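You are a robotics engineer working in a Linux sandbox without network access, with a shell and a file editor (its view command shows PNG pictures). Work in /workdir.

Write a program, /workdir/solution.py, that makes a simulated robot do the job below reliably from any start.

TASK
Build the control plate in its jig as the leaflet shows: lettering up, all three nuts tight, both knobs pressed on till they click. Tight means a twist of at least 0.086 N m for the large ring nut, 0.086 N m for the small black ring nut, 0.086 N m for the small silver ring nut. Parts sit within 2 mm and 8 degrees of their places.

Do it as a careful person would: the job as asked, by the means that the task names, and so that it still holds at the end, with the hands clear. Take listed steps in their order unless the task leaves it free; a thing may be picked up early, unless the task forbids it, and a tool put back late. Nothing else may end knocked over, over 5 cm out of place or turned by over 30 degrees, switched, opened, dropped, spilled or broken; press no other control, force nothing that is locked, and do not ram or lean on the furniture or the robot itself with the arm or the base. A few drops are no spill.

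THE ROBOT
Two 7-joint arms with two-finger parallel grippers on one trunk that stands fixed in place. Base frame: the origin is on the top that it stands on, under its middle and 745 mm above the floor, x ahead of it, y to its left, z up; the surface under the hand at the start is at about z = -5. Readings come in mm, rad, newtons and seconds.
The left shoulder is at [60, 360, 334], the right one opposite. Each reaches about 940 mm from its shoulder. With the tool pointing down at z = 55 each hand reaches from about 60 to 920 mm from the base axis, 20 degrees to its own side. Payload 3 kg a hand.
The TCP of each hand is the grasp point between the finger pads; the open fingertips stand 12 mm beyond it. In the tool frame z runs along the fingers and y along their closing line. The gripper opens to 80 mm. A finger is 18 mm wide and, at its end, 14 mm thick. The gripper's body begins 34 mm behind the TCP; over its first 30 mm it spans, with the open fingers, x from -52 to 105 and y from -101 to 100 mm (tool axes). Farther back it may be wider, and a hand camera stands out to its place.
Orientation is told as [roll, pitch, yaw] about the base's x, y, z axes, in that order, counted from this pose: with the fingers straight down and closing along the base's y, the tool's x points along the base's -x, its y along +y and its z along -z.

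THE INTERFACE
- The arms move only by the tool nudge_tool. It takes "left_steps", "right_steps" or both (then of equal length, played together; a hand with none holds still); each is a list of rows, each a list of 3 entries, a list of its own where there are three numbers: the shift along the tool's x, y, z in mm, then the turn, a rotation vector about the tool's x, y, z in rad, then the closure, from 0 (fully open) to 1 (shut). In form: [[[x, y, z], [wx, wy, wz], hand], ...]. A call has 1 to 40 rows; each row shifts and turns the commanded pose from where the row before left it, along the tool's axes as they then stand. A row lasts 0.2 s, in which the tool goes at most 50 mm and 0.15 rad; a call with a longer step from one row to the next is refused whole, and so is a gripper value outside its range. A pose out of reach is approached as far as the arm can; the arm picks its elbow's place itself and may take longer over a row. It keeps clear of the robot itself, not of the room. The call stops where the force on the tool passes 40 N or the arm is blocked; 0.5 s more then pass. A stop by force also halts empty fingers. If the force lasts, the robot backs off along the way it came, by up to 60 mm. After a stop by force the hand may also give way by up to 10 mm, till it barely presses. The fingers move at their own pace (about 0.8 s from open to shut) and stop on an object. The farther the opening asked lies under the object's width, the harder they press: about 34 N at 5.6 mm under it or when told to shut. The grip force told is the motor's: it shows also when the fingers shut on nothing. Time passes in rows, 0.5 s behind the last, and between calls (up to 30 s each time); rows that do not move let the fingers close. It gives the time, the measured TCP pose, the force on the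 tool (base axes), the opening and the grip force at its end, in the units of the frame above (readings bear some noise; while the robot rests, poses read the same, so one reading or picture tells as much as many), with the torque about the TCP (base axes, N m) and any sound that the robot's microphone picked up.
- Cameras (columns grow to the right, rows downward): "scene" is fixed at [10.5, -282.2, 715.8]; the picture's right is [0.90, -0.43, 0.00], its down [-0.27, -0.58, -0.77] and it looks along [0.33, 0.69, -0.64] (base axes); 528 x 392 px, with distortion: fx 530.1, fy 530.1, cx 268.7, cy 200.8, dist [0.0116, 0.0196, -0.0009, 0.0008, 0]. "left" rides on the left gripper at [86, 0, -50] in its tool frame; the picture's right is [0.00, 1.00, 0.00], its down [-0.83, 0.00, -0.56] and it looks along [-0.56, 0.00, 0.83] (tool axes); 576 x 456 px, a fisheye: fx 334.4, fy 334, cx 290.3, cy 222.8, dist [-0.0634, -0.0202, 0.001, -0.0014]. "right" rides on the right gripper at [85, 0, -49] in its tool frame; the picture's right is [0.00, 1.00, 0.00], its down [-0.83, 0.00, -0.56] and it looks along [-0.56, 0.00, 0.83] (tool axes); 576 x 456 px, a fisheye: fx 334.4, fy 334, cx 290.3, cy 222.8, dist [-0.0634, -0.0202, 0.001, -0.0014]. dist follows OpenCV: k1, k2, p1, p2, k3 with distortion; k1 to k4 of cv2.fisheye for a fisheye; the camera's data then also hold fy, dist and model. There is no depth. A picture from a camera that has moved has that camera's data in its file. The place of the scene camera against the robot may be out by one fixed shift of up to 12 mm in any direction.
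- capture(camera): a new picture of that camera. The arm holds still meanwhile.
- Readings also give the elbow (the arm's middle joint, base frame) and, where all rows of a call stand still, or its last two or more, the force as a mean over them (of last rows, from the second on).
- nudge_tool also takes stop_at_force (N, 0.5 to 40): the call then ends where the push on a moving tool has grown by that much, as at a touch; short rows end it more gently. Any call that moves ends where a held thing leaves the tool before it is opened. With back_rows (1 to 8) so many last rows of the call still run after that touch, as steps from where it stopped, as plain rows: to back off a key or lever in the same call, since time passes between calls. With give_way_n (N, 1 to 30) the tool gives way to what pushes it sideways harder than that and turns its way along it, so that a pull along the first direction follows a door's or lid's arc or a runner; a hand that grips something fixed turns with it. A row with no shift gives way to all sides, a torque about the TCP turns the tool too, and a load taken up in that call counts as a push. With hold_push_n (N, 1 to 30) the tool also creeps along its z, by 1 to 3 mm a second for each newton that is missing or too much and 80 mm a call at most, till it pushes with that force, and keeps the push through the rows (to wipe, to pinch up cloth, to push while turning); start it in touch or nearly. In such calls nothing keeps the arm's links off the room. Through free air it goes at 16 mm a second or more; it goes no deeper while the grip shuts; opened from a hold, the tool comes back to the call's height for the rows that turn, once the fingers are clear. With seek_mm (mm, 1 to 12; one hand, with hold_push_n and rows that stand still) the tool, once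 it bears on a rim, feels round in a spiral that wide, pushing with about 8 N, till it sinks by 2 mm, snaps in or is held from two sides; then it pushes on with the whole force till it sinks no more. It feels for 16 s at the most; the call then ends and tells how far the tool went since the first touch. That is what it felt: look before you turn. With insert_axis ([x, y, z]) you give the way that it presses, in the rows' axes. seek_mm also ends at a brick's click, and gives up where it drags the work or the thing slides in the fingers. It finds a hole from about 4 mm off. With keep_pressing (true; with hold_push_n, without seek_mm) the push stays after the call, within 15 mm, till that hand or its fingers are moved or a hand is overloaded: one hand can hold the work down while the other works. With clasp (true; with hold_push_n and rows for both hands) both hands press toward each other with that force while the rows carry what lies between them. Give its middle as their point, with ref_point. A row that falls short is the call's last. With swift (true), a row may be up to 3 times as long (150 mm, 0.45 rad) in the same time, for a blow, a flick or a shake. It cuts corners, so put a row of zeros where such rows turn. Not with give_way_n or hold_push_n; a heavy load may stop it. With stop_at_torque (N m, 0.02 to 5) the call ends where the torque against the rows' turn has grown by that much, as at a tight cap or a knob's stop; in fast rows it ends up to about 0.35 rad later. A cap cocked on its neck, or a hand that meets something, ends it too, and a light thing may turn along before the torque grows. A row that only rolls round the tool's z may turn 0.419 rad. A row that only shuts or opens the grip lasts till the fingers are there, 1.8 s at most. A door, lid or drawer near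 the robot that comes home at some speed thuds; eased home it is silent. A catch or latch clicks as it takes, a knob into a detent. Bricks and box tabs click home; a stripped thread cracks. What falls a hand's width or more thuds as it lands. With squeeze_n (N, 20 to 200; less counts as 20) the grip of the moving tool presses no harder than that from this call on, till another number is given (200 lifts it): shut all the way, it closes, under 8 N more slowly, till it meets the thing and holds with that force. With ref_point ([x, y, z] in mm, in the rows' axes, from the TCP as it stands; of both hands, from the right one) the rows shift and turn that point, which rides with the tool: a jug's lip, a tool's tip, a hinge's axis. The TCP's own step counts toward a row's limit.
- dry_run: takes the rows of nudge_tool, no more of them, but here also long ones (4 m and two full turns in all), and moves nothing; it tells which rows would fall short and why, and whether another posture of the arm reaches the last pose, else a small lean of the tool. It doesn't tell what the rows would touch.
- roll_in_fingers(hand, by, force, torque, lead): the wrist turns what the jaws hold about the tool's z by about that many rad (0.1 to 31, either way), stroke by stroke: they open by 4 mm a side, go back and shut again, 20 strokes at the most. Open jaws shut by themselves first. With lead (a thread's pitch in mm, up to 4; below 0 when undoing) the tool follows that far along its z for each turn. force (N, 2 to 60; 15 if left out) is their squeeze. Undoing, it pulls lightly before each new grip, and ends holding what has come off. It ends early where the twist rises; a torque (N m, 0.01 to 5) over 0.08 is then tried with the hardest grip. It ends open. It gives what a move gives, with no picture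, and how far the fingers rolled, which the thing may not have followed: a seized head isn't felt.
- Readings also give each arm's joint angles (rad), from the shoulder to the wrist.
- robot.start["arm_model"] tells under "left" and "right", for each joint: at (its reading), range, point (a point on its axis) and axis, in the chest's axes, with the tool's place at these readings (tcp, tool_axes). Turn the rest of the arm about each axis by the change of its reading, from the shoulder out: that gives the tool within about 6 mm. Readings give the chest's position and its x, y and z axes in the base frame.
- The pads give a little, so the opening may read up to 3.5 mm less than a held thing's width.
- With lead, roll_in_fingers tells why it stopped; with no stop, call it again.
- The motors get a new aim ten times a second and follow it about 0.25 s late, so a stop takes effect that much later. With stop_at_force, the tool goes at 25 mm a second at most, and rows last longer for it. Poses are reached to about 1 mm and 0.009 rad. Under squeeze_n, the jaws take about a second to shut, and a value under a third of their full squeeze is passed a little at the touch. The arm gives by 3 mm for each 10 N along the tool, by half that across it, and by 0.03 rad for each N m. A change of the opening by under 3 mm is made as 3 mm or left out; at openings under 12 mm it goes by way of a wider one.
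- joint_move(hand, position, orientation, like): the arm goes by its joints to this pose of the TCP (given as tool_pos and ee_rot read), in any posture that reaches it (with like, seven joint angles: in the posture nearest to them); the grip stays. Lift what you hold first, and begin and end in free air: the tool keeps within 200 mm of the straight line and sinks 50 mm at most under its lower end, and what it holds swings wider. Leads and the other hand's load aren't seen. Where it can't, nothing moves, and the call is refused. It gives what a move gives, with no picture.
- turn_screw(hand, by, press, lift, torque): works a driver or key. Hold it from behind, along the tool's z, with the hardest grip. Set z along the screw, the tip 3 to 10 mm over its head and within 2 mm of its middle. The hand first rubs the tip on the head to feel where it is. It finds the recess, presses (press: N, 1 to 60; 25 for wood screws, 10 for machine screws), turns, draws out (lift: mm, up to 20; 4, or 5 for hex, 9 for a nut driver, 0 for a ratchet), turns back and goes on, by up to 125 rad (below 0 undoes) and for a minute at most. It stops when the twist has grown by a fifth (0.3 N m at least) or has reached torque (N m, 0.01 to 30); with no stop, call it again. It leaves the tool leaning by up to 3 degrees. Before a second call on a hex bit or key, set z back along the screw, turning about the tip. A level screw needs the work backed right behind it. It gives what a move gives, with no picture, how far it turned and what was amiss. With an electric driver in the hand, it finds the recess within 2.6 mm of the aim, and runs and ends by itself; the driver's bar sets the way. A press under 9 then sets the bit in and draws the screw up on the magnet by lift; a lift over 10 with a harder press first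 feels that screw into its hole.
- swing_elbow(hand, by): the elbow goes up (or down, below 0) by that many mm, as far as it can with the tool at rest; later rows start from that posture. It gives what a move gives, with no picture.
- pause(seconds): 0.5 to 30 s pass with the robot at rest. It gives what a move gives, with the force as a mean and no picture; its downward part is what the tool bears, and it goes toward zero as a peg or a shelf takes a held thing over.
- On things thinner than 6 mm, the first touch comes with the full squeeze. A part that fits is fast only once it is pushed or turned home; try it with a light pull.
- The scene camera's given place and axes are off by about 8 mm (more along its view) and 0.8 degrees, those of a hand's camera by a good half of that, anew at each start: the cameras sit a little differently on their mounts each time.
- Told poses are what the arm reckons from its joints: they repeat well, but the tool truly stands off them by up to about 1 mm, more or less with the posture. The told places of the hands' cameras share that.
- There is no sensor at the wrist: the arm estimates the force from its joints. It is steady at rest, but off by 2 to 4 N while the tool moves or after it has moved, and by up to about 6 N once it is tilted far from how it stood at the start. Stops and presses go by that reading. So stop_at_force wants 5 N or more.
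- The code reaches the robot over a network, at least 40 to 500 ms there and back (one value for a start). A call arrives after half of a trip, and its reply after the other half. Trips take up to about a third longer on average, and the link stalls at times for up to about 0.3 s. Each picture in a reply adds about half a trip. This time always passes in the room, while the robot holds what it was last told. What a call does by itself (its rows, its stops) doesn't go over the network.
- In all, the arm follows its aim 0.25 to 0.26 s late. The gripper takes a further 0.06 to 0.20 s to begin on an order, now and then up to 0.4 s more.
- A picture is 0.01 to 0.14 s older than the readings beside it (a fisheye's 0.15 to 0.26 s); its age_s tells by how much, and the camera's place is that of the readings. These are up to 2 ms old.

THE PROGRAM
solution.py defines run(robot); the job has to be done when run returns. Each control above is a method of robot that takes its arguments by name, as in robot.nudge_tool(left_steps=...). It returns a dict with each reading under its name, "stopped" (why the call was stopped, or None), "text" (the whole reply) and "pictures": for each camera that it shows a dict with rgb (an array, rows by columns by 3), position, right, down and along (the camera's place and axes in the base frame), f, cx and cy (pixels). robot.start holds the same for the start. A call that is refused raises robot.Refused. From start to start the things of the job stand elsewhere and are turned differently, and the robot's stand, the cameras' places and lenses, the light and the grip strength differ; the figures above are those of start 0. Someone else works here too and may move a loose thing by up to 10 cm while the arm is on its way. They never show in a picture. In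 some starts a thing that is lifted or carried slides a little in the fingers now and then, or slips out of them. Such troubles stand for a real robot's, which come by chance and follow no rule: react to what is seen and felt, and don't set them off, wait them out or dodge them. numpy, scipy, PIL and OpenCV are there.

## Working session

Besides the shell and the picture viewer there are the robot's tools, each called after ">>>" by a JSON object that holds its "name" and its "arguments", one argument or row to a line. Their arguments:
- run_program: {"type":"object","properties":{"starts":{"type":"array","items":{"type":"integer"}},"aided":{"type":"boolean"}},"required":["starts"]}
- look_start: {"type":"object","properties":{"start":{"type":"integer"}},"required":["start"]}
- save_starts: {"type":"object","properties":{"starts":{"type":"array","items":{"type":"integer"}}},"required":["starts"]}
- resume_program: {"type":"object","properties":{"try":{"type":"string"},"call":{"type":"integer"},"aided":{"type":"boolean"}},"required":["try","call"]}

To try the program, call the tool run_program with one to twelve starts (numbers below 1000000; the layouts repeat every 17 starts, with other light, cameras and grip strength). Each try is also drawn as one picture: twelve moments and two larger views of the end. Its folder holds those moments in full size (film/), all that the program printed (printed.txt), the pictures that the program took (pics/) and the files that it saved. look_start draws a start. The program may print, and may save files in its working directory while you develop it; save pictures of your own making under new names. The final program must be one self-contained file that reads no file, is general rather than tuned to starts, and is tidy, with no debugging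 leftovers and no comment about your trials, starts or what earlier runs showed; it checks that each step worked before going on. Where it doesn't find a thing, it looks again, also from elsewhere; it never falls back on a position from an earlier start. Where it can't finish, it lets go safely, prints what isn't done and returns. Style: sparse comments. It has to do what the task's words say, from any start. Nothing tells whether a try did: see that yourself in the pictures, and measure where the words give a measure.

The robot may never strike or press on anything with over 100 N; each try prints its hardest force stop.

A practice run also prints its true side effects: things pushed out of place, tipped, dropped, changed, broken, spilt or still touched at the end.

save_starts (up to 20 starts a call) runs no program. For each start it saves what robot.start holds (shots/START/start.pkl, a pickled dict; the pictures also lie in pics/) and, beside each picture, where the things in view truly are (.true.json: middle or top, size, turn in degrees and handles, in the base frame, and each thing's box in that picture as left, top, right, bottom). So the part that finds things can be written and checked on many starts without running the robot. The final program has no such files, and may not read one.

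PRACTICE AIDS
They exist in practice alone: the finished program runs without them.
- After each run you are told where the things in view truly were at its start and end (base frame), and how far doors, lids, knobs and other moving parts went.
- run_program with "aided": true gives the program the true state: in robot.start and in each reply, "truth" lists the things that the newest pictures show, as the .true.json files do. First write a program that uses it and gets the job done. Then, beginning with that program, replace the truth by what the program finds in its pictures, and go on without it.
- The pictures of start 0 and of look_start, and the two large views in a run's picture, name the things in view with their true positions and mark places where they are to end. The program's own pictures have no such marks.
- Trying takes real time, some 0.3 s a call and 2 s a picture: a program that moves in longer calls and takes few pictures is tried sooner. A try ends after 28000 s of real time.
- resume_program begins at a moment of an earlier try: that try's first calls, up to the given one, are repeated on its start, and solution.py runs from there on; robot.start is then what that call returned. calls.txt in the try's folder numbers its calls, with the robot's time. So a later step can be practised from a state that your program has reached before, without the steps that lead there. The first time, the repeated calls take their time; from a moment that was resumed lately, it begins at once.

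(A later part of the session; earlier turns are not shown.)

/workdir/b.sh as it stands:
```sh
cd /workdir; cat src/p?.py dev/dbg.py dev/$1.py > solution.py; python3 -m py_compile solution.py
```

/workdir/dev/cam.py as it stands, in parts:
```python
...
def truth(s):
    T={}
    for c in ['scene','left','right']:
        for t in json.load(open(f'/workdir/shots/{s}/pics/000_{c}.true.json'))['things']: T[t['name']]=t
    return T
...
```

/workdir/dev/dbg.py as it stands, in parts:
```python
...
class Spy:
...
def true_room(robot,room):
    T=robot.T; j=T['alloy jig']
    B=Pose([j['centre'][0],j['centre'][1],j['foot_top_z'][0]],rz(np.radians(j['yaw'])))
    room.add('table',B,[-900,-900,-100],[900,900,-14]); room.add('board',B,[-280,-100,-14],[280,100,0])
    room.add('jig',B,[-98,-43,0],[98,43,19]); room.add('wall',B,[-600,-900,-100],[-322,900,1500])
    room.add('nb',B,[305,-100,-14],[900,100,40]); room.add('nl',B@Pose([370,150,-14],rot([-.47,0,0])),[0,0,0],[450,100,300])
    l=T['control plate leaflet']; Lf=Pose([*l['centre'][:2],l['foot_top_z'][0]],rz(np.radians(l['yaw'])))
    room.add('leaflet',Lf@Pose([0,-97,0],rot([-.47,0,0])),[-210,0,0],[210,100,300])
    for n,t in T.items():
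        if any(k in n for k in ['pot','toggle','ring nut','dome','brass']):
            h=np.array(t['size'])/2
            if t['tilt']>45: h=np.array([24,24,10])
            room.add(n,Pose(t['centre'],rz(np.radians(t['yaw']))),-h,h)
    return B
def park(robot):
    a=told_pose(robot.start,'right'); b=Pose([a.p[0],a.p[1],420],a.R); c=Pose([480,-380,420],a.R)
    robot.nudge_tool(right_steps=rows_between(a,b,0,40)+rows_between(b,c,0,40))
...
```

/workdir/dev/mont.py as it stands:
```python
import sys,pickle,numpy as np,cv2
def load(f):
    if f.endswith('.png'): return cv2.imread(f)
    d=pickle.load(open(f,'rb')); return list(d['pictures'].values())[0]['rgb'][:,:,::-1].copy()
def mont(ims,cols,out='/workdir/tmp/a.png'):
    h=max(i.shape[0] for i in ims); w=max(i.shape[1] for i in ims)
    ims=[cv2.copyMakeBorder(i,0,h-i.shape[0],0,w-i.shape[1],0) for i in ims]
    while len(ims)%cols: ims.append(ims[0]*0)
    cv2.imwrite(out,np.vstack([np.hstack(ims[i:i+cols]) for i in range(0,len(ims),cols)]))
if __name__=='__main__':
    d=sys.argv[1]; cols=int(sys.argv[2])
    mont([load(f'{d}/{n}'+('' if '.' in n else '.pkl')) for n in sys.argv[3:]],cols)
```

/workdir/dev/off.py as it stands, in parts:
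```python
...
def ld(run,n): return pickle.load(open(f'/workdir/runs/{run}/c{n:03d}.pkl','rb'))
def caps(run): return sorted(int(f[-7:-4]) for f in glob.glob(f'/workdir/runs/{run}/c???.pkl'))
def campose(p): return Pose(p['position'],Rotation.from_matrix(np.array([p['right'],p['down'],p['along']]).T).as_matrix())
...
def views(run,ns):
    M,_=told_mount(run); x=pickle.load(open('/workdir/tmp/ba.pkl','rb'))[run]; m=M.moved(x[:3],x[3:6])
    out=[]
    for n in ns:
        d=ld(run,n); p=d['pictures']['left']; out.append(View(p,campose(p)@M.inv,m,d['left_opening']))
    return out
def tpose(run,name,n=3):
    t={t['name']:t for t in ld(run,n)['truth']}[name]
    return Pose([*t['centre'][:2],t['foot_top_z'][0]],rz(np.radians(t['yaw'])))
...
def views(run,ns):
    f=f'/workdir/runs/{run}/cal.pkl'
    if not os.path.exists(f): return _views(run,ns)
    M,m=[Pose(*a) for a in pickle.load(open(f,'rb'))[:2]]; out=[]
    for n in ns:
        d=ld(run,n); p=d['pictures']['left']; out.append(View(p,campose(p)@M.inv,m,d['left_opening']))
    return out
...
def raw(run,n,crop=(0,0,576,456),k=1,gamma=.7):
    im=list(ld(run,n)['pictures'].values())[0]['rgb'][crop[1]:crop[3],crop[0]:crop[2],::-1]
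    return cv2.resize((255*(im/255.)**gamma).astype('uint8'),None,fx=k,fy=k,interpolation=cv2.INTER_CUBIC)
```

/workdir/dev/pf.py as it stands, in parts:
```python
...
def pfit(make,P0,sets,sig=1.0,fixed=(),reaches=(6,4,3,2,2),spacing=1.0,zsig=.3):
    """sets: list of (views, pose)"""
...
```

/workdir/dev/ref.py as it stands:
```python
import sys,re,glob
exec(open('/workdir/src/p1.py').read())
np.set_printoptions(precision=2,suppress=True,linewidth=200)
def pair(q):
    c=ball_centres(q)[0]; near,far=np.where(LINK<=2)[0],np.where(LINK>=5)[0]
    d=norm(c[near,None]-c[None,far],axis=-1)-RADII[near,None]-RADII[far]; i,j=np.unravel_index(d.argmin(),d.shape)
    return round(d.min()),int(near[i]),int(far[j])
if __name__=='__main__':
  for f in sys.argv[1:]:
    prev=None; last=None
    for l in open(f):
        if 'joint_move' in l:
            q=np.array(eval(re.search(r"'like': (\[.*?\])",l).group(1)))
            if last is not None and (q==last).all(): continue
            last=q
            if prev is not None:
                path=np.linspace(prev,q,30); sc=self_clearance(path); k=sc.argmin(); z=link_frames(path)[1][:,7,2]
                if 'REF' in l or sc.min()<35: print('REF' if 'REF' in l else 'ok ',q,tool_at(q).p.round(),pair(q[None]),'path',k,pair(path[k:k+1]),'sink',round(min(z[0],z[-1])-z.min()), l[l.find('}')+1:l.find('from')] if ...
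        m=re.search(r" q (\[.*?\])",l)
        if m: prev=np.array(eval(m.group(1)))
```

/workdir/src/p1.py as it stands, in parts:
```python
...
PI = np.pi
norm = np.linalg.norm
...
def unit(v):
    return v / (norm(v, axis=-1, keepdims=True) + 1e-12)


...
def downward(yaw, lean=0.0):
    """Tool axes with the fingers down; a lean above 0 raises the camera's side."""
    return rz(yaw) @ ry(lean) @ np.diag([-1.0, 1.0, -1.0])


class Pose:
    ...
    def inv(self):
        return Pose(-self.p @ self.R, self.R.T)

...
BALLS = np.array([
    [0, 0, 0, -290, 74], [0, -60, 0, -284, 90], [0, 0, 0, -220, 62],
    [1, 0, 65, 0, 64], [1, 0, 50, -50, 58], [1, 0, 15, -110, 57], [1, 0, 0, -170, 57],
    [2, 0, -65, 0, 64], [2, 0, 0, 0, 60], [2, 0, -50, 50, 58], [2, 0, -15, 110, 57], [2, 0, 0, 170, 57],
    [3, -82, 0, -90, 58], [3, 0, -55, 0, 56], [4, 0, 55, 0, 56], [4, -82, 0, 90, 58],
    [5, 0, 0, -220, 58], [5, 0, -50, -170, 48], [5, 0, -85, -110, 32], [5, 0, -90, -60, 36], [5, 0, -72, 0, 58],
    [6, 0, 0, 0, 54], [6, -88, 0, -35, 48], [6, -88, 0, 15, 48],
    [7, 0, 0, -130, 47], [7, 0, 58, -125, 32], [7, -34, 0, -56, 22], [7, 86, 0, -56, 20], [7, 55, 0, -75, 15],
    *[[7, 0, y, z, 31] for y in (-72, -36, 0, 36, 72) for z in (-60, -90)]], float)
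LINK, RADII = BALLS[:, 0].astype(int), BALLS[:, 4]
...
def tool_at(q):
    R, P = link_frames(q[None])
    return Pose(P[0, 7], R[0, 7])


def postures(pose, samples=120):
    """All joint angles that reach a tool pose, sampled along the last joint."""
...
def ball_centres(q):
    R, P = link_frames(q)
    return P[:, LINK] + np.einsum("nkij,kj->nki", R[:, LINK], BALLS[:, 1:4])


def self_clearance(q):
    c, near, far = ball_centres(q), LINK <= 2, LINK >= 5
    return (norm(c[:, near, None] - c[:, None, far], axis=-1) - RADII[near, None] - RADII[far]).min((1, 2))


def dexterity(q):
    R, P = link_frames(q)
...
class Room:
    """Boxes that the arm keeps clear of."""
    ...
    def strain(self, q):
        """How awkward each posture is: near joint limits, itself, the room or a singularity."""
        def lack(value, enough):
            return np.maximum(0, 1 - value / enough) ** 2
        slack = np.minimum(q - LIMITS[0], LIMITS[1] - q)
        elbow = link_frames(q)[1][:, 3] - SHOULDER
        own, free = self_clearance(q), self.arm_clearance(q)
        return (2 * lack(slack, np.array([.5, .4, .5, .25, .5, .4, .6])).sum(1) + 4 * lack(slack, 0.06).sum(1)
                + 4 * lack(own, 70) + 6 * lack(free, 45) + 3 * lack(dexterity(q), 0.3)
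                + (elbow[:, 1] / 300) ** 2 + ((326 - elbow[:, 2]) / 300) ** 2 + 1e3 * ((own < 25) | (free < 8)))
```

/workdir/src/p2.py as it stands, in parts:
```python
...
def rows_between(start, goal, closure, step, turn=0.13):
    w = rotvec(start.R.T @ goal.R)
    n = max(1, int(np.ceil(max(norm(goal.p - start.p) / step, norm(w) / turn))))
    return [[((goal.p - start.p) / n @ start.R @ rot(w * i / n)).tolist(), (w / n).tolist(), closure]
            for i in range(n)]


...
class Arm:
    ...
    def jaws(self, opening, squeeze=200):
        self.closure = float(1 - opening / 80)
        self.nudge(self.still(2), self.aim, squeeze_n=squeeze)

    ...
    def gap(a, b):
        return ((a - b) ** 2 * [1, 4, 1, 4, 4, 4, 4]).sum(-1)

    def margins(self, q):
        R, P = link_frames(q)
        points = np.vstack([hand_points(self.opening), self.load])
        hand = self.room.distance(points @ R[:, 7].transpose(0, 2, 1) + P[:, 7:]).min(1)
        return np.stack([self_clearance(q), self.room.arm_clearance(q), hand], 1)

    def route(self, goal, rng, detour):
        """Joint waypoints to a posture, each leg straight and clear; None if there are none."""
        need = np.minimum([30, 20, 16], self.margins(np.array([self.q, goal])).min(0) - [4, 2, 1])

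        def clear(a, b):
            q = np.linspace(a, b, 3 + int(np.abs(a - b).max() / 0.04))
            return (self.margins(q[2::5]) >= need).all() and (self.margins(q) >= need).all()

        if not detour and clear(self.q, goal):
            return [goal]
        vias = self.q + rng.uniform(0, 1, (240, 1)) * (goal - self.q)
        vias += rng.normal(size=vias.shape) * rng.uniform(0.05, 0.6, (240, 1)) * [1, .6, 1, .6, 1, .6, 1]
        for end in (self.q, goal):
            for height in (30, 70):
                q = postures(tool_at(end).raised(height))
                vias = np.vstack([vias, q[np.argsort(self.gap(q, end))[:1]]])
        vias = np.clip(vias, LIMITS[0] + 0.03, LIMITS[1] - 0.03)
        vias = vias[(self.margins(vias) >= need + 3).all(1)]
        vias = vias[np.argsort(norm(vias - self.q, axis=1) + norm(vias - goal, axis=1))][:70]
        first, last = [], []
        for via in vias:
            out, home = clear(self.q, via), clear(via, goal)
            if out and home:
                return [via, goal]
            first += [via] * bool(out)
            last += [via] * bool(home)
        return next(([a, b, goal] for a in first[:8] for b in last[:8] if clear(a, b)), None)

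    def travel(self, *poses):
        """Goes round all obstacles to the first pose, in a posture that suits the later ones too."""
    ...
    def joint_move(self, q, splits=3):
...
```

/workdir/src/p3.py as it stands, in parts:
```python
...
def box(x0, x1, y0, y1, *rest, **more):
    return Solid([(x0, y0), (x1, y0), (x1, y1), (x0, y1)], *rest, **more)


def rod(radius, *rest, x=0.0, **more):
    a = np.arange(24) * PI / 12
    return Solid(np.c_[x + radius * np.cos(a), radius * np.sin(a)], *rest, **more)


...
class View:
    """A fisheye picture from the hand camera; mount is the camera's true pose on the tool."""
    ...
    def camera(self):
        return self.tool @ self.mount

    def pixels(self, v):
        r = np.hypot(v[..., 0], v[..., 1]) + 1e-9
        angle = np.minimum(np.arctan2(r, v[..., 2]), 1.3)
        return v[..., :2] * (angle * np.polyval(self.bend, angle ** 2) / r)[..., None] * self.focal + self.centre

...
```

>>> {"name": "resume_program", "arguments": {
  "try": "012_start10",
  "call": 16
}}

```text
start 10: the program ran to its end; ended at 38 s after 5 calls; force stops 0; side effects: none; picture: runs/013_start10/film.png
truly, at the start (base frame, mm): toggle switch middle [259.0, 477.0, 34.0], turned -90.0 degrees; blue volume pot middle [210.0, 232.0, 30.0], turned -56.0 degrees; green tone pot middle [304.0, 397.0, 30.0], turned -153.0 degrees; brass control plate middle [359.0, 430.0, 16.0], turned -90.0 degrees; large ring nut middle [262.0, 92.0, 18.0], turned -90.0 degrees; small black ring nut middle [262.0, 40.0, 18.0], turned -90.0 degrees; black dome knob middle [347.0, 61.0, 24.0], turned -90.0 degrees; small silver ring nut middle [262.0, -12.0, 18.0], turned -90.0 degrees; cream dome knob middle [347.0, 5.0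, 24.0], turned -90.0 degrees; control plate leaflet middle [549.0, 234.0, 127.0], turned -95.0 degrees; black bobbin middle [341.0, -129.0, 14.0], turned -90.0 degrees; alloy jig middle [308.0, 232.0, 18.0], turned -90.0 degrees; control plate work board middle [308.0, 232.0, 8.0], turned -90.0 degrees; cream bobbin middle [271.0, -128.0, 14.0], turned -90.0 degrees; bar magnet middle [357.0, -229.0, 17.0], turned -90.0 degrees; steel keeper bar middle [300.0, -228.0, 17.0], turned -90.0 degrees
truly, at the end (base frame, mm): toggle switch middle [259.0, 477.0, 34.0], turned -90.0 degrees; blue volume pot middle [210.0, 232.0, 30.0], turned -56.0 degrees; green tone pot middle [304.0, 397.0, 30.0], turned -153.0 degrees; brass control plate middle [359.0, 430.0, 16.0], turned -90.0 degrees; large ring nut middle [262.0, 92.0, 18.0], turned -90.0 degrees; small black ring nut middle [262.0, 40.0, 18.0], turned -90.0 degrees; black dome knob middle [347.0, 61.0, 24.0], turned -90.0 degrees; small silver ring nut middle [262.0, -12.0, 18.0], turned -90.0 degrees; cream dome knob middle [347.0, 5.0, 24.0], turned -90.0 degrees; alloy jig middle [308.0, 232.0, 18.0], turned -90.0 degrees; control plate work board middle [308.0, 232.0, 8.0], turned -90.0 degrees; control plate leaflet middle [549.0, 234.0, 127.0], turned -95.0 degrees
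```

```bash
cd /workdir/dev; cut -c1-300 ../runs/013_start10/log.txt; python3 - <<'E'
from off import *
ims=[]
for n in caps('013_start10'):
    d=ld('013_start10',n); k,p=list(d['pictures'].items())[0]; v=View(p,campose(p),Pose(),0); im=raw('013_start10',n,k=1.5); ims.append(im.copy())
    c=v.camera.inv(ball_centres(np.array([d['left_joint angles']]))[0])
    for x,r in zip(c,RADII):
        a=np.linspace(0,2*PI,40); e1=unit(np.cross(x,[0,1,0])); e2=unit(np.cross(x,e1)); P=x+r*(np.cos(a)[:,None]*e1+np.sin(a)[:,None]*e2)
        uv=v.pixels(P) if k!='scene' else P[:,:2]/P[:,2:]*v.focal+v.centre
        cv2.polylines(im,[(uv*1.5).astype(np.int32)],True,(255,0,255))
    ims.append(im)
mont(ims,2)
E
```

```text
1 capture {'camera': 'scene'}
2 nudge_tool {'r': (17, [-244.4, 108.3, 67.8], [-0.748, -0.475, -1.9], 0)} ->t 34.7 p [247.9, 451.2, 80.2] [-0.002, -0.005, 1.896] F [-0.9, -0.5, 0.1] T -0.04 w 39.9 0.0 q [-1.35, 0.19, 1.13, 2.84, 2.46, -0.28, -0.81] hardest press of base, trunk or arm so far: 42 N stops so far: 1
3 capture {'camera': 'right'}
4 nudge_tool {'r': (9, [-134.5, 209.2, -4.1], [0.218, 0.148, 0.273], 0)} ->t 38.0 p [247.9, 451.3, 80.2] [-0.002, -0.007, 1.896] F [-0.8, -0.8, -0.8] T -0.04 w 39.9 0.1 q [-1.35, 0.19, 1.13, 2.84, 2.46, -0.28, -0.81] hardest press of base, trunk or arm so far: 42 N stops so far: 1
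5 capture {'camera': 'right'}
```

View /workdir/tmp/a.png

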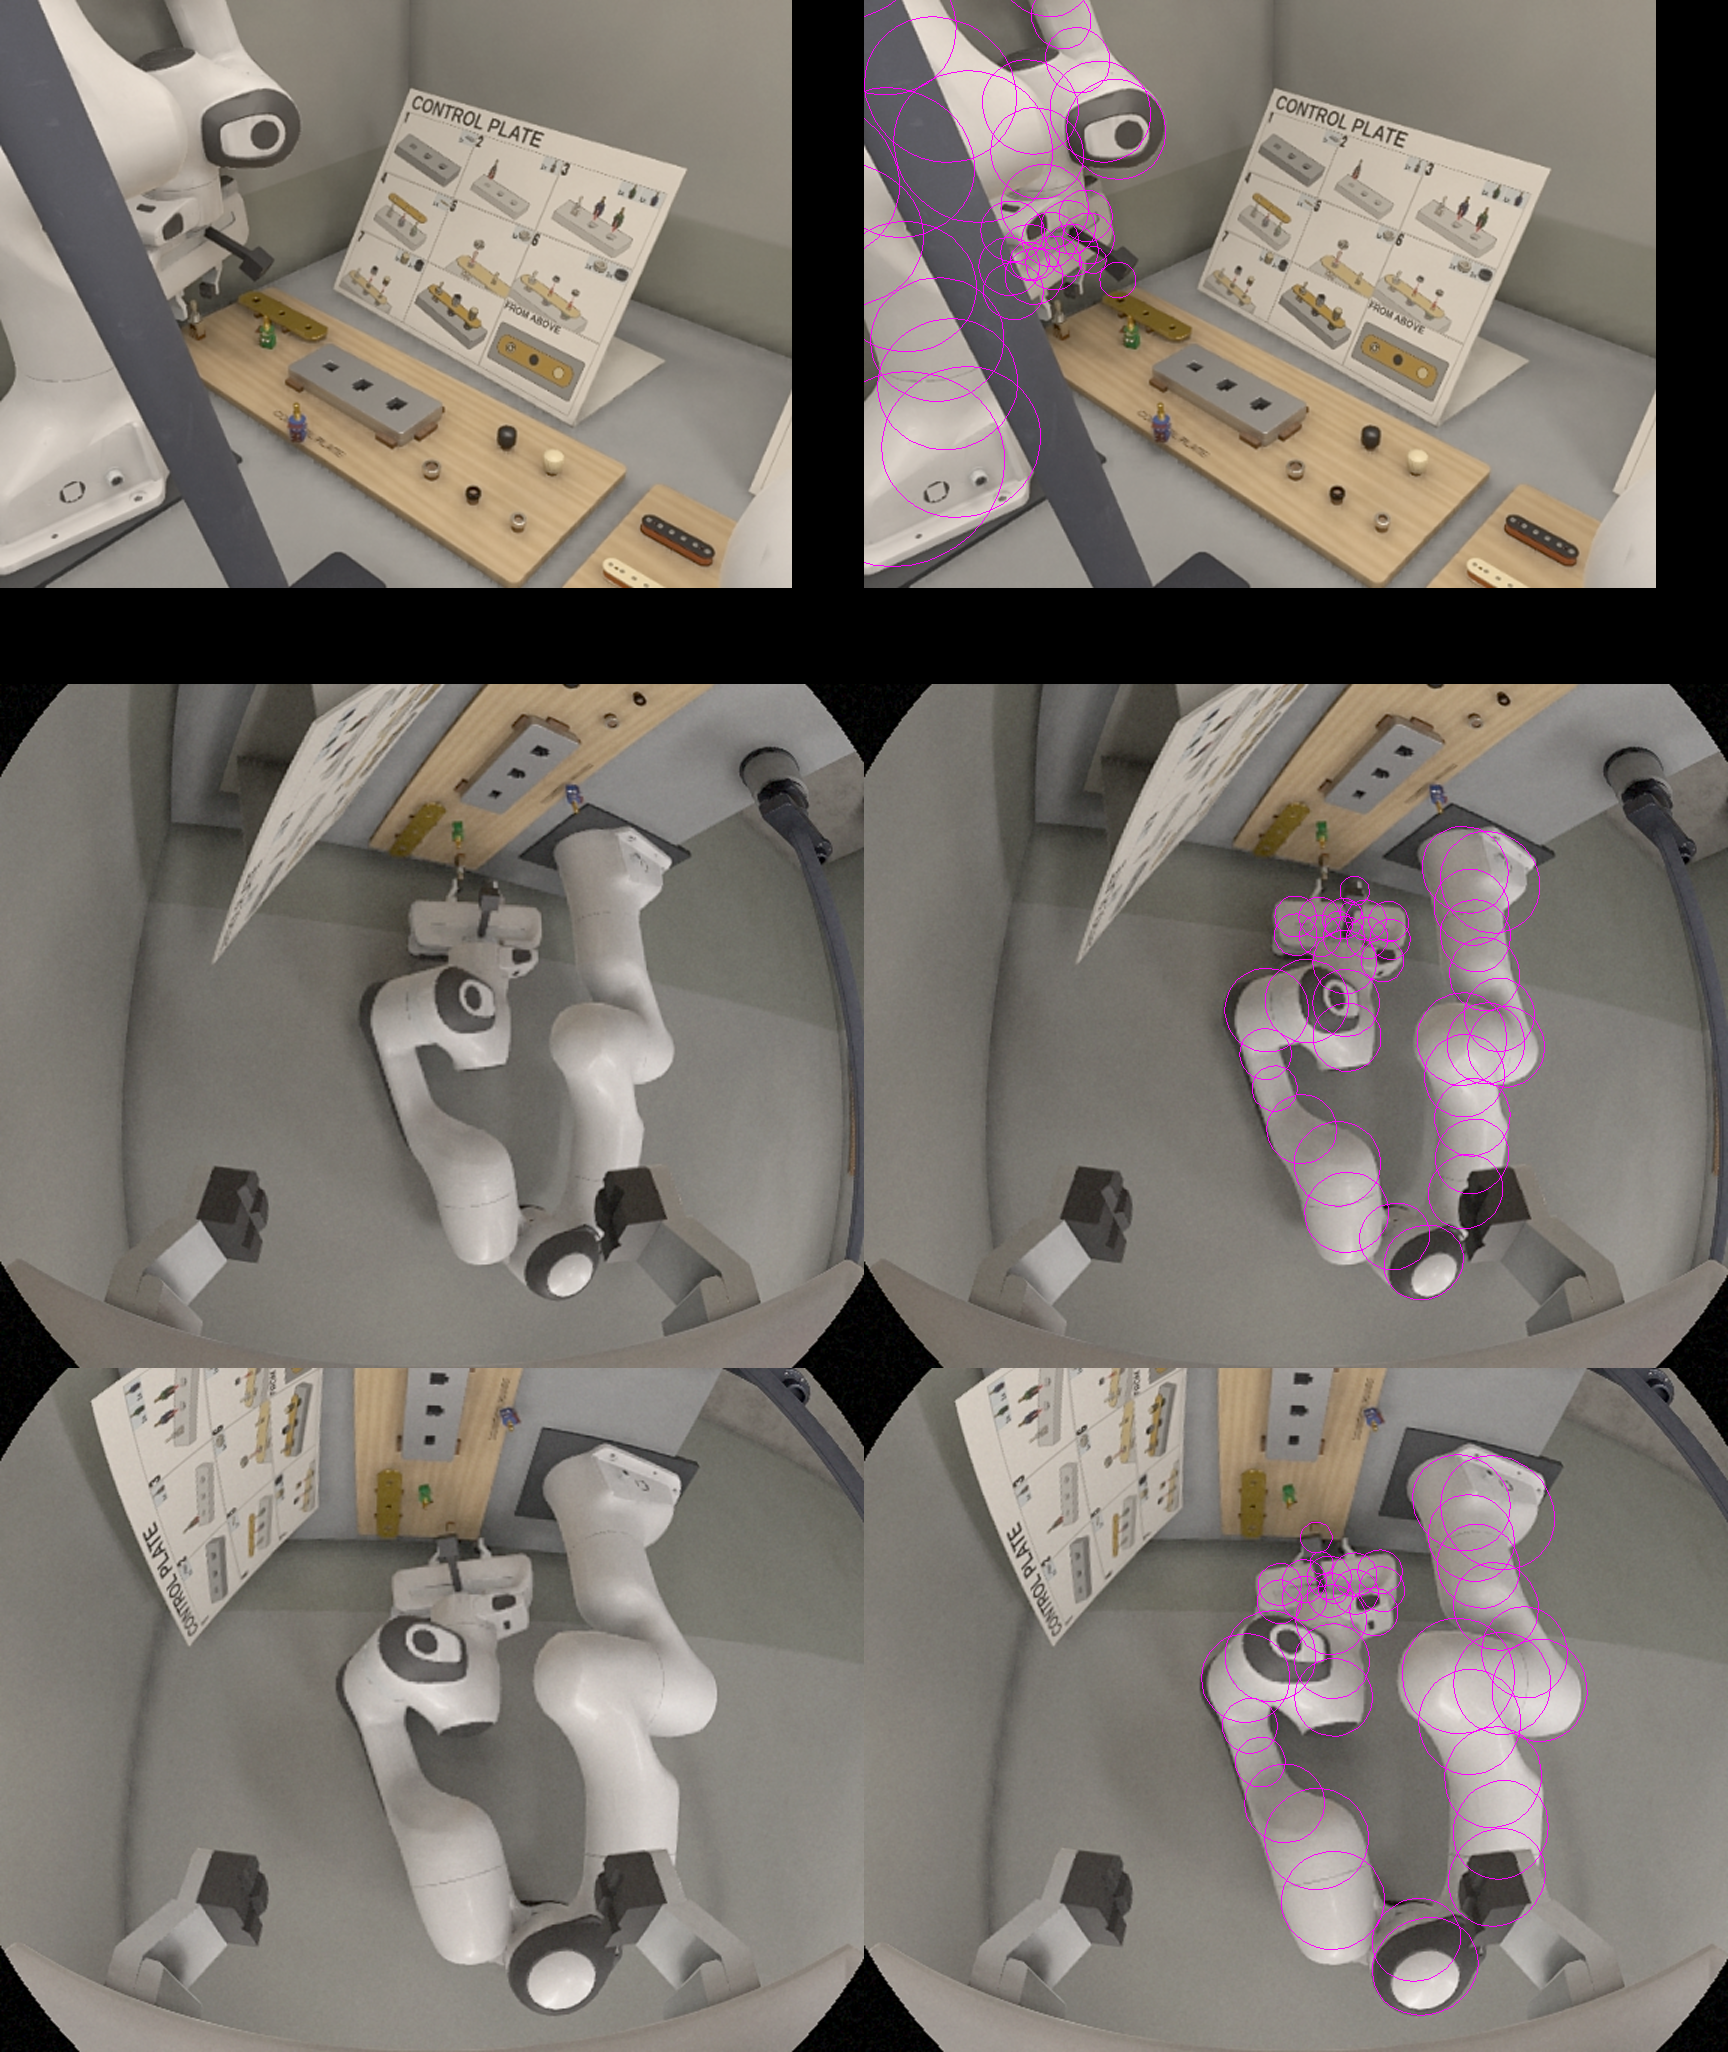

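```bash
cd /workdir && python3 - <<'E'
s=open('src/p1.py').read()
s=s.replace("[3, 0, -55, 0, 56], [4, 0, 55, 0, 56]","[3, 0, -60, 0, 66], [4, 0, 60, 0, 66]").replace("[5, 0, -72, 0, 58]","[5, 0, -76, 0, 63]").replace("[6, -88, 0, -35, 48]","[6, -88, 0, -42, 52]").replace("[7, 86, 0, -56, 20]","[7, 91, 0, -60, 21]")
open('src/p1.py','w').write(s)
E
sed -i 's/-322,900,1500/-320,900,1500/' dev/dbg.py
cd dev; python3 - <<'E'
from cam import *
for s in range(17):
    T=truth(s); T=T if isinstance(T,dict) else {t['name']:t for t in T}
    print(s,[(T[n]['centre'],T[n]['yaw']) for n in ('alloy jig','blue volume pot','green tone pot')])
E
cd ..; cat > dev/e8.py <<'E'
def run(robot):
    import re
    robot=Spy(robot); room=Room(); arm=Arm(robot,room); park(robot)
    B=true_room(robot,room); out=[]; arm.jaws(30)
    for z in (48,80):
      for yaw in range(0,360,30):
        P=lambda r:Pose([60+r,360,z],downward(np.radians(yaw)))
        try: arm.travel(P(245),P(200))
        except Trouble as e:
            try: arm.travel(P(245))
            except Trouble: print(z,yaw,e); continue
        rows=rows_between(arm.aim,P(125),arm.closure,3.03); t=robot.dry_run(left_steps=rows)['text']
        k=int(re.search(r'\d+',t).group(0)); q0=arm.q
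        def near(r):
            q=postures(P(r),400); return q[arm.gap(q,q0).argmin()] if len(q) else None
        for r in range(150,245,3):
            q=near(r)
            if q is None: continue
            ok=arm.joint_move(q,0); out.append(('j',ok,q))
            if ok: break
        qn=near(245-3*k); out.append(('n',t,qn))
        print(z,yaw,'joint',r,self_clearance(q[None]).round(),'nudge',245-3*k,qn is not None and self_clearance(qn[None]).round(),t[:150] if yaw%180==0 else '')
    pickle.dump(out,open('lim.pkl','wb'))
E
sh b.sh e8
```

```text
0 [([308.0, 375.0, 19.0], -94.0), ([218.0, 367.0, 31.0], -11.0), ([311.0, 605.0, 31.0], 22.0)]
1 [([270.0, 341.0, 20.0], -87.0), ([136.0, 514.0, 19.0], -28.0), ([352.0, 293.0, 33.0], 13.0)]
2 [([294.0, 208.0, 24.0], -91.0), ([363.0, 247.0, 36.0], -89.0), ([412.0, 309.0, 22.0], -72.0)]
3 [([297.0, 281.0, 14.0], -93.0), ([414.0, 345.0, 13.0], 162.0), ([209.0, 301.0, 27.0], 146.0)]
4 [([296.0, 434.0, 20.0], -91.0), ([169.0, 679.0, 18.0], 94.0), ([151.0, 629.0, 18.0], -76.0)]
5 [([242.0, 381.0, 18.0], -83.0), ([324.0, 271.0, 31.0], 63.0), ([364.0, 561.0, 3.0], 166.0)]
6 [([302.0, 449.0, 15.0], -88.0), ([453.0, 450.0, 1.0], 31.0), ([419.0, 697.0, 14.0], 76.0)]
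7 [([254.0, 387.0, 21.0], -87.0), ([125.0, 508.0, 20.0], 76.0), ([143.0, 238.0, 20.0], 73.0)]
8 [([273.0, 365.0, 17.0], -87.0), ([131.0, 446.0, 16.0], 80.0), ([344.0, 382.0, 30.0], -2.0)]
9 [([290.0, 265.0, 20.0], -91.0), ([195.0, 398.0, 32.0], -172.0), ([373.0, 146.0, 32.0], 175.0)]
10 [([308.0, 232.0, 18.0], -90.0), ([210.0, 232.0, 30.0], -56.0), ([304.0, 397.0, 30.0], -153.0)]
11 [([298.0, 416.0, 14.0], -91.0), ([395.0, 478.0, 27.0], -58.0), ([418.0, 611.0, 13.0], 119.0)]
12 [([299.0, 408.0, 17.0], -91.0), ([397.0, 338.0, 29.0], 88.0), ([307.0, 287.0, 29.0], 3.0)]
13 [([304.0, 260.0, 23.0], -87.0), ([246.0, 207.0, 36.0], 78.0), ([171.0, 280.0, 22.0], -177.0)]
14 [([271.0, 308.0, 20.0], -90.0), ([402.0, 499.0, 19.0], 123.0), ([364.0, 145.0, 33.0], 97.0)]
15 [([265.0, 371.0, 23.0], -90.0), ([195.0, 415.0, 36.0], 52.0), ([398.0, 427.0, 22.0], 10.0)]
16 [([336.0, 207.0, 16.0], -96.0), ([275.0, 339.0, 29.0], -167.0), ([197.0, 288.0, 15.0], -63.0)]
```

>>> {"name": "run_program", "arguments": {
  "starts": [11],
  "aided": true
}}

```text
start 11: the program ran to its end; ended at 154 s after 405 calls; force stops 0; side effects: none; picture: runs/014_start11/film.png
truly, at the start (base frame, mm): toggle switch middle [251.0, 662.0, 31.0], turned -91.0 degrees; blue volume pot middle [395.0, 478.0, 27.0], turned -58.0 degrees; green tone pot middle [418.0, 611.0, 13.0], turned 119.0 degrees; brass control plate middle [351.0, 615.0, 13.0], turned -91.0 degrees; large ring nut middle [251.0, 277.0, 14.0], turned -91.0 degrees; small black ring nut middle [251.0, 225.0, 14.0], turned -91.0 degrees; black dome knob middle [336.0, 246.0, 20.0], turned -91.0 degrees; small silver ring nut middle [250.0, 173.0, 14.0], turned -91.0 degrees; cream dome knob middle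 [335.0, 190.0, 20.0], turned -91.0 degrees; alloy jig middle [298.0, 416.0, 14.0], turned -91.0 degrees; control plate work board middle [298.0, 416.0, 4.0], turned -91.0 degrees; control plate leaflet middle [574.0, 351.0, 123.0], turned -83.0 degrees; double-coil pickup leaflet middle [544.0, -177.0, 123.0], turned -91.0 degrees; black bobbin middle [329.0, 56.0, 10.0], turned -91.0 degrees; bar magnet middle [344.0, -44.0, 13.0], turned -91.0 degrees; cream bobbin middle [259.0, 57.0, 10.0], turned -91.0 degrees
truly, at the end (base frame, mm): toggle switch middle [251.0, 662.0, 31.0], turned -91.0 degrees; blue volume pot middle [433.0, 458.0, 2.0], turned -92.0 degrees; green tone pot middle [418.0, 611.0, 13.0], turned 119.0 degrees; brass control plate middle [351.0, 615.0, 13.0], turned -91.0 degrees; large ring nut middle [251.0, 277.0, 14.0], turned -91.0 degrees; small black ring nut middle [251.0, 225.0, 14.0], turned -91.0 degrees; black dome knob middle [336.0, 246.0, 20.0], turned -91.0 degrees; small silver ring nut middle [250.0, 173.0, 14.0], turned -91.0 degrees; cream dome knob middle [335.0, 190.0, 20.0], turned -91.0 degrees; alloy jig middle [298.0, 416.0, 14.0], turned -91.0 degrees; control plate work board middle [298.0, 416.0, 4.0], turned -91.0 degrees; control plate leaflet middle [574.0, 351.0, 123.0], turned -83.0 degrees; cream bobbin middle [259.0, 57.0, 10.0], turned -91.0 degrees; black bobbin middle [329.0, 56.0, 10.0], turned -91.0 degrees; double-coil pickup leaflet middle [544.0, -177.0, 123.0], turned -91.0 degrees; steel keeper bar middle [287.0, -44.0, 13.0], turned -91.0 degrees
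48 0 joint 213 [39.] nudge 206 [32.] left hand would fall short: row 13, 14, 15, 16, 17, 18, 19, 20, 21, 22, 23, 24, 25, 26, 27, 28, 29, 30, 31, 32, 33, 34, 35, 36, 37, 38, 39, 40 (row 13
48 30 joint 195 [42.] nudge 191 [38.] 
48 60 joint 189 [39.] nudge 185 [35.] 
48 90 joint 204 [39.] nudge 197 [32.] 
48 120 joint 195 [45.] nudge 188 [38.] 
48 150 joint 156 [42.] nudge 149 [36.] 
48 180 joint 156 [38.] nudge 149 [31.] left hand would fall short: row 32, 33, 34, 35, 36, 37, 38, 39, 40 (row 32: the arm would meet the robot's body; short by 3.0 mm and 0.0 rad; no clear
48 210 joint 156 [42.] nudge 152 [39.] 
48 240 joint 189 [39.] nudge 182 [32.] 
48 270 joint 207 [42.] nudge 200 [35.] 
48 300 joint 192 [42.] nudge 188 [38.] 
48 330 joint 189 [36.] nudge 185 [33.] 
80 0 joint 213 [42.] nudge 206 [35.] left hand would fall short: row 13, 14, 15, 16, 17, 18, 19, 20, 21, 22, 23, 24, 25, 26, 27, 28, 29, 30, 31, 32, 33, 34, 35, 36, 37, 38, 39, 40 (row 13
80 30 joint 195 [27.] nudge 191 [23.] 
80 60 joint 189 [23.] nudge 185 [17.] 
80 90 joint 204 [42.] nudge 197 [34.] 
80 120 joint 195 [29.] nudge 188 [20.] 
80 150 joint 180 [11.] nudge 161 [-17.] 
80 180 joint 177 [8.] nudge 161 [-16.] left hand would fall short: row 28, 29, 30, 31, 32, 33, 34, 35, 36, 37, 38, 39, 40 (row 28: the arm would meet the robot's body; short by 3.0 mm and 0
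80 210 joint 180 [10.] nudge 164 [-12.] 
80 240 joint 189 [31.] nudge 182 [22.] 
80 270 joint 204 [40.] nudge 200 [35.] 
80 300 joint 192 [22.] nudge 188 [17.] 
80 330 joint 216 [31.] nudge 182 [7.]
```

```bash
cd /workdir/dev; python3 - <<'E'
from ref import *
import pickle
o=pickle.load(open('../runs/014_start11/lim.pkl','rb'))
def two(q):
    c=ball_centres(q[None])[0]; far=np.where(LINK>=5)[0]; out=[]
    for L in (0,1,2):
        near=np.where(LINK==L)[0]
        d=norm(c[near,None]-c[None,far],axis=-1)-RADII[near,None]-RADII[far]; i,j=np.unravel_index(d.argmin(),d.shape); out.append((round(d.min()),int(near[i]),int(far[j])))
    return out
for i,(k,a,q) in enumerate(o):
    if k=='j' and a: P=tool_at(q); print(P.p.round(),round(np.degrees(P.yaw+PI)),two(q),q,'|',o[i+1][1][o[i+1][1].find('('):][:60])
print(o[-1][1])
for i,b in enumerate(BALLS): print(i,b,end=';')
E
```

```text
[273. 360.  48.] 360 [(39, 2, 27), (56, 6, 27), (95, 7, 22)] [-0.23  0.23  0.48  2.82  2.39 -0.16 -2.16] | (row 13: the arm would meet the robot's body; short by 3.0 m
[255. 360.  48.] 30 [(42, 2, 27), (59, 6, 27), (86, 7, 22)] [-0.11  0.21  0.34  2.84  2.55 -0.12 -1.81] | (row 18: the arm would meet the robot's body; short by 3.0 m
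[249. 360.  48.] 60 [(39, 2, 37), (46, 6, 38), (81, 8, 22)] [-0.09  0.19  0.34  2.87  2.53 -0.11 -1.24] | (row 20: the arm would meet the robot's body; short by 3.0 m
[264. 360.  48.] 90 [(39, 2, 37), (47, 6, 38), (91, 7, 22)] [-0.17  0.22  0.41  2.83  2.48 -0.14 -0.68] | (row 16: the arm would meet the robot's body; short by 3.0 m
[255. 360.  48.] 120 [(45, 2, 37), (52, 6, 38), (85, 7, 22)] [-0.12  0.2   0.38  2.86  2.48 -0.12 -0.15] | (row 19: the arm would meet the robot's body; short by 3.0 m
[216. 360.  48.] 150 [(42, 2, 37), (48, 6, 25), (48, 8, 22)] [ 0.07  0.15  0.17  2.94  2.7  -0.06  0.15] | (row 32: the arm would meet the robot's body; short by 3.0 m
[216. 360.  48.] 180 [(38, 2, 26), (48, 4, 22), (48, 8, 22)] [ 0.12  0.14  0.18  2.97  2.56 -0.05  0.89] | (row 32: the arm would meet the robot's body; short by 3.0 m
[216. 360.  48.] 210 [(42, 2, 29), (50, 4, 22), (48, 8, 22)] [ 0.1   0.15  0.18  2.95  2.61 -0.05  1.33] | (row 31: the arm would meet the robot's body; short by 3.0 m
[249. 360.  48.] 240 [(39, 2, 29), (46, 6, 30), (81, 8, 22)] [-0.06  0.21  0.2   2.83  2.8  -0.12  1.53] | (row 21: the arm would meet the robot's body; short by 3.0 m
[267. 360.  48.] 270 [(42, 2, 29), (49, 6, 30), (93, 11, 17)] [ 0.21  0.22 -0.48  2.85 -2.36 -0.14  0.53] | (row 15: the arm would meet the robot's body; short by 3.0 m
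[252. 360.  48.] 300 [(42, 2, 29), (49, 6, 30), (84, 8, 22)] [ 0.11  0.19 -0.4   2.88 -2.41 -0.11  1.09] | (row 19: the arm would meet the robot's body; short by 3.0 m
[249. 360.  48.] 330 [(36, 2, 27), (50, 3, 19), (81, 8, 22)] [ 0.09  0.18 -0.41  2.91 -2.35 -0.1   1.52] | (row 20: the arm would meet the robot's body; short by 3.0 m
[273. 360.  80.] 0 [(42, 2, 27), (46, 6, 27), (45, 7, 22)] [-1.04  0.25  1.3   2.86  2.28 -0.32 -2.05] | (row 13: the arm would meet the robot's body; short by 3.0 m
[255. 360.  80.] 30 [(44, 2, 27), (49, 6, 27), (27, 7, 22)] [-1.03  0.18  1.28  2.88  2.45 -0.27 -1.7 ] | (row 18: the arm would meet the robot's body; short by 3.0 m
[249. 360.  80.] 60 [(41, 2, 37), (44, 6, 38), (23, 7, 22)] [-1.    0.15  1.23  2.89  2.54 -0.25 -1.28] | (row 20: the arm would meet the robot's body; short by 3.0 m
[264. 360.  80.] 90 [(42, 2, 37), (44, 6, 38), (42, 7, 22)] [-0.91  0.18  1.12  2.84  2.51 -0.27 -0.75] | (row 16: the arm would meet the robot's body; short by 3.0 m
[255. 360.  80.] 120 [(47, 2, 37), (50, 6, 38), (29, 7, 22)] [-1.    0.17  1.23  2.88  2.49 -0.26 -0.18] | (row 19: the arm would meet the robot's body; short by 3.0 m
[240. 360.  80.] 150 [(66, 2, 37), (69, 6, 38), (11, 7, 22)] [-1.07  0.13  1.3   2.91  2.57 -0.23  0.27] | (row 28: the arm would meet the robot's body; short by 3.0 m
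[237. 360.  80.] 180 [(61, 2, 26), (67, 6, 26), (8, 7, 22)] [-1.08  0.12  1.31  2.91  2.6  -0.23  0.76] | (row 28: the arm would meet the robot's body; short by 3.0 m
[240. 360.  80.] 210 [(66, 2, 29), (69, 6, 30), (10, 7, 22)] [-1.08  0.13  1.32  2.91  2.56 -0.23  1.33] | (row 27: the arm would meet the robot's body; short by 3.0 m
[249. 360.  80.] 240 [(41, 2, 29), (44, 6, 30), (31, 7, 22)] [-0.84  0.12  1.02  2.86  2.69 -0.24  1.66] | (row 21: the arm would meet the robot's body; short by 3.0 m
[264. 360.  80.] 270 [(42, 2, 29), (44, 6, 30), (40, 7, 22)] [-2.19 -0.19  1.96  2.85 -2.46 -0.28  0.68] | (row 15: the arm would meet the robot's body; short by 3.0 m
[252. 360.  80.] 300 [(44, 2, 29), (47, 6, 30), (22, 7, 22)] [-2.06 -0.18  1.8   2.9  -2.42 -0.26  1.13] | (row 19: the arm would meet the robot's body; short by 3.0 m
[276. 360.  80.] 330 [(64, 2, 27), (69, 6, 27), (31, 7, 19)] [-2.11 -0.26  1.85  2.86 -2.27 -0.33  1.52] | (row 21: the arm would meet the robot's body; short by 3.0 m
left hand would fall short: row 21, 22, 23, 24, 25, 26, 27, 28, 29, 30, 31, 32, 33, 34, 35, 36, 37, 38, 39, 40 (row 21: the arm would meet the robot's body; short by 3.0 mm and 0.0 rad; no clear posture reaches the last pose from here)
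0 [   0.    0.    0. -290.   74.];1 [   0.  -60.    0. -284.   90.];2 [   0.    0.    0. -220.   62.];3 [ 1.  0. 65.  0. 64.];4 [  1.   0.  50. -50.  58.];5 [   1.    0.   15. -110.   57.];6 [   1.    0.    0. -170.   57.];7 [  2.   0. -65.   0.  64.];8 [ 2.  0.  0.  0. 60.];9 [  2.   0. -50.  50.  58.];10 [  2.   0. -15. 110.  57.];11 [  2.   0.   0. 170.  57.];12 [  3. -82.   0. -90.  58.];13 [  3.   0. -60.   0.  66.];14 [ 4.  0. 60.  0. 66.];15 [  4. -82.   0.  90.  58.];16 [   5.    0.    0. -220.   58.];17 [   5.    0.  -50. -170.   48.];18 [   5.    0.  -85. -110.   32.];19 [  5.   0. -90. -60.  36.];20 [  5.   0. -76.   0.  63.];21 [ 6.  0.  0.  0. 54.];22 [  6. -88.   0. -42.  52.];23 [  6. -88.   0.  15.  48.];24 [   7.    0.    0. -130.   47.];25 [   7.    0.   58. -125.   32.];26 [  7. -34.   0. -56.  22.];27 [  7.  91.   0. -60.  21.];28 [  7.  55.   0. -75.  15.];29 [  7.   0. -72. -60.  31.];30 [  7.   0. -72. -90.  31.];31 [  7.   0. -36. -60.  31.];32 [  7.   0. -36. -90.  31.];33 [  7.   0.   0. -60.  31.];34 [  7.   0.   0. -90.  31.];35 [  7.   0.  36. -60.  31.];36 [  7.   0.  36. -90.  31.];37 [  7.   0.  72. -60.  31.];38 [  7.   0.  72. -90.  31.];
```

```bash
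cd /workdir && python3 - <<'E'
s=open('src/p1.py').read()
s=s.replace('''def self_clearance(q):
    c, near, far = ball_centres(q), LINK <= 2, LINK >= 5
    return (norm(c[:, near, None] - c[:, None, far], axis=-1) - RADII[near, None] - RADII[far]).min((1, 2))
''','''def self_clearance(q):
    """Room to spare beyond the distance that the robot keeps from itself."""
    c, near, far = ball_centres(q), LINK <= 2, LINK >= 5
    kept = RADII[near, None] + RADII[far] + np.where(LINK[far] == 7, 42, 18)
    return (norm(c[:, near, None] - c[:, None, far], axis=-1) - kept).min((1, 2))
''').replace("lack(own, 70)","lack(own, 40)").replace("(own < 25)","(own < 1)")
open('src/p1.py','w').write(s)
s=open('src/p2.py').read()
s=s.replace("np.minimum([30, 20, 16], self.margins(np.array([self.q, goal])).min(0) - [4, 2, 1])","np.minimum([6, 20, 16], self.margins(np.array([self.q, goal])).min(0) - [1, 2, 1])")
open('src/p2.py','w').write(s)
E
cd dev; cat > v8.py <<'E'
from pf import *
def sw(bx,by,h0,fx,fy,h1,h2,tx,ty,rb,h3,rs,h4,r1,h5,r2,h6,top):
    return [box(-bx,bx,-by,by,0,h0,'brown'),box(-fx,fx,-fy,fy,h0,h1,'mirror'),box(-tx,tx,-ty,ty,h1,h2,'silver'),rod(rb,h2,h3,'silver'),rod(rs,h3,h4,'mirror'),rod(r1,h4,h5,'cream',taper=r2/r1),rod(r2,h5,h6,'cream',taper=.85),rod(r2*.85,h6,top,'cream',taper=.4)]
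P0=dict(bx=8.5,by=6.5,h0=3,fx=8.5,fy=5.2,h1=23,h2=24.6,tx=8.5,ty=6.5,rb=5.9,h3=33,rs=1.4,h4=38,r1=2,h5=48.5,r2=3.8,h6=51,top=52.5)
sets=[(views(r,ns),tpose(r,'toggle switch',ns[0])) for r,ns in [('012_start11',[14,16,18,20,22,24]),('012_start10',[15,18])]]
ims=pfit(sw,P0,sets)
mont(ims,4)
E
python3 v8.py
```

```text
{'bx': 8.39, 'by': 6.49, 'h0': 5.09, 'fx': 8.12, 'fy': 5.09, 'h1': 23.27, 'h2': 25.02, 'tx': 7.99, 'ty': 6.5, 'rb': 5.61, 'h3': 33.41, 'rs': 1.55, 'h4': 39.97, 'r1': 2.47, 'h5': 48.36, 'r2': 4.09, 'h6': 51.24, 'top': 53.05}
[[ 0.15  -0.224  0.073  0.012]
 [ 0.078 -1.016 -0.02  -0.018]]
[[-0.325 -0.097 -0.054]
 [-0.045  0.011 -0.106]
 [-0.021 -0.133 -0.033]
 [ 0.103  0.207 -0.068]
 [ 0.257  0.349  0.215]
 [ 0.028 -0.333 -0.084]
 [-0.114 -0.073  0.161]
 [ 0.112  0.091 -0.127]]
[0.32, 0.28, 0.44, 0.37, 0.29, 0.44, 0.37, 0.34]
```

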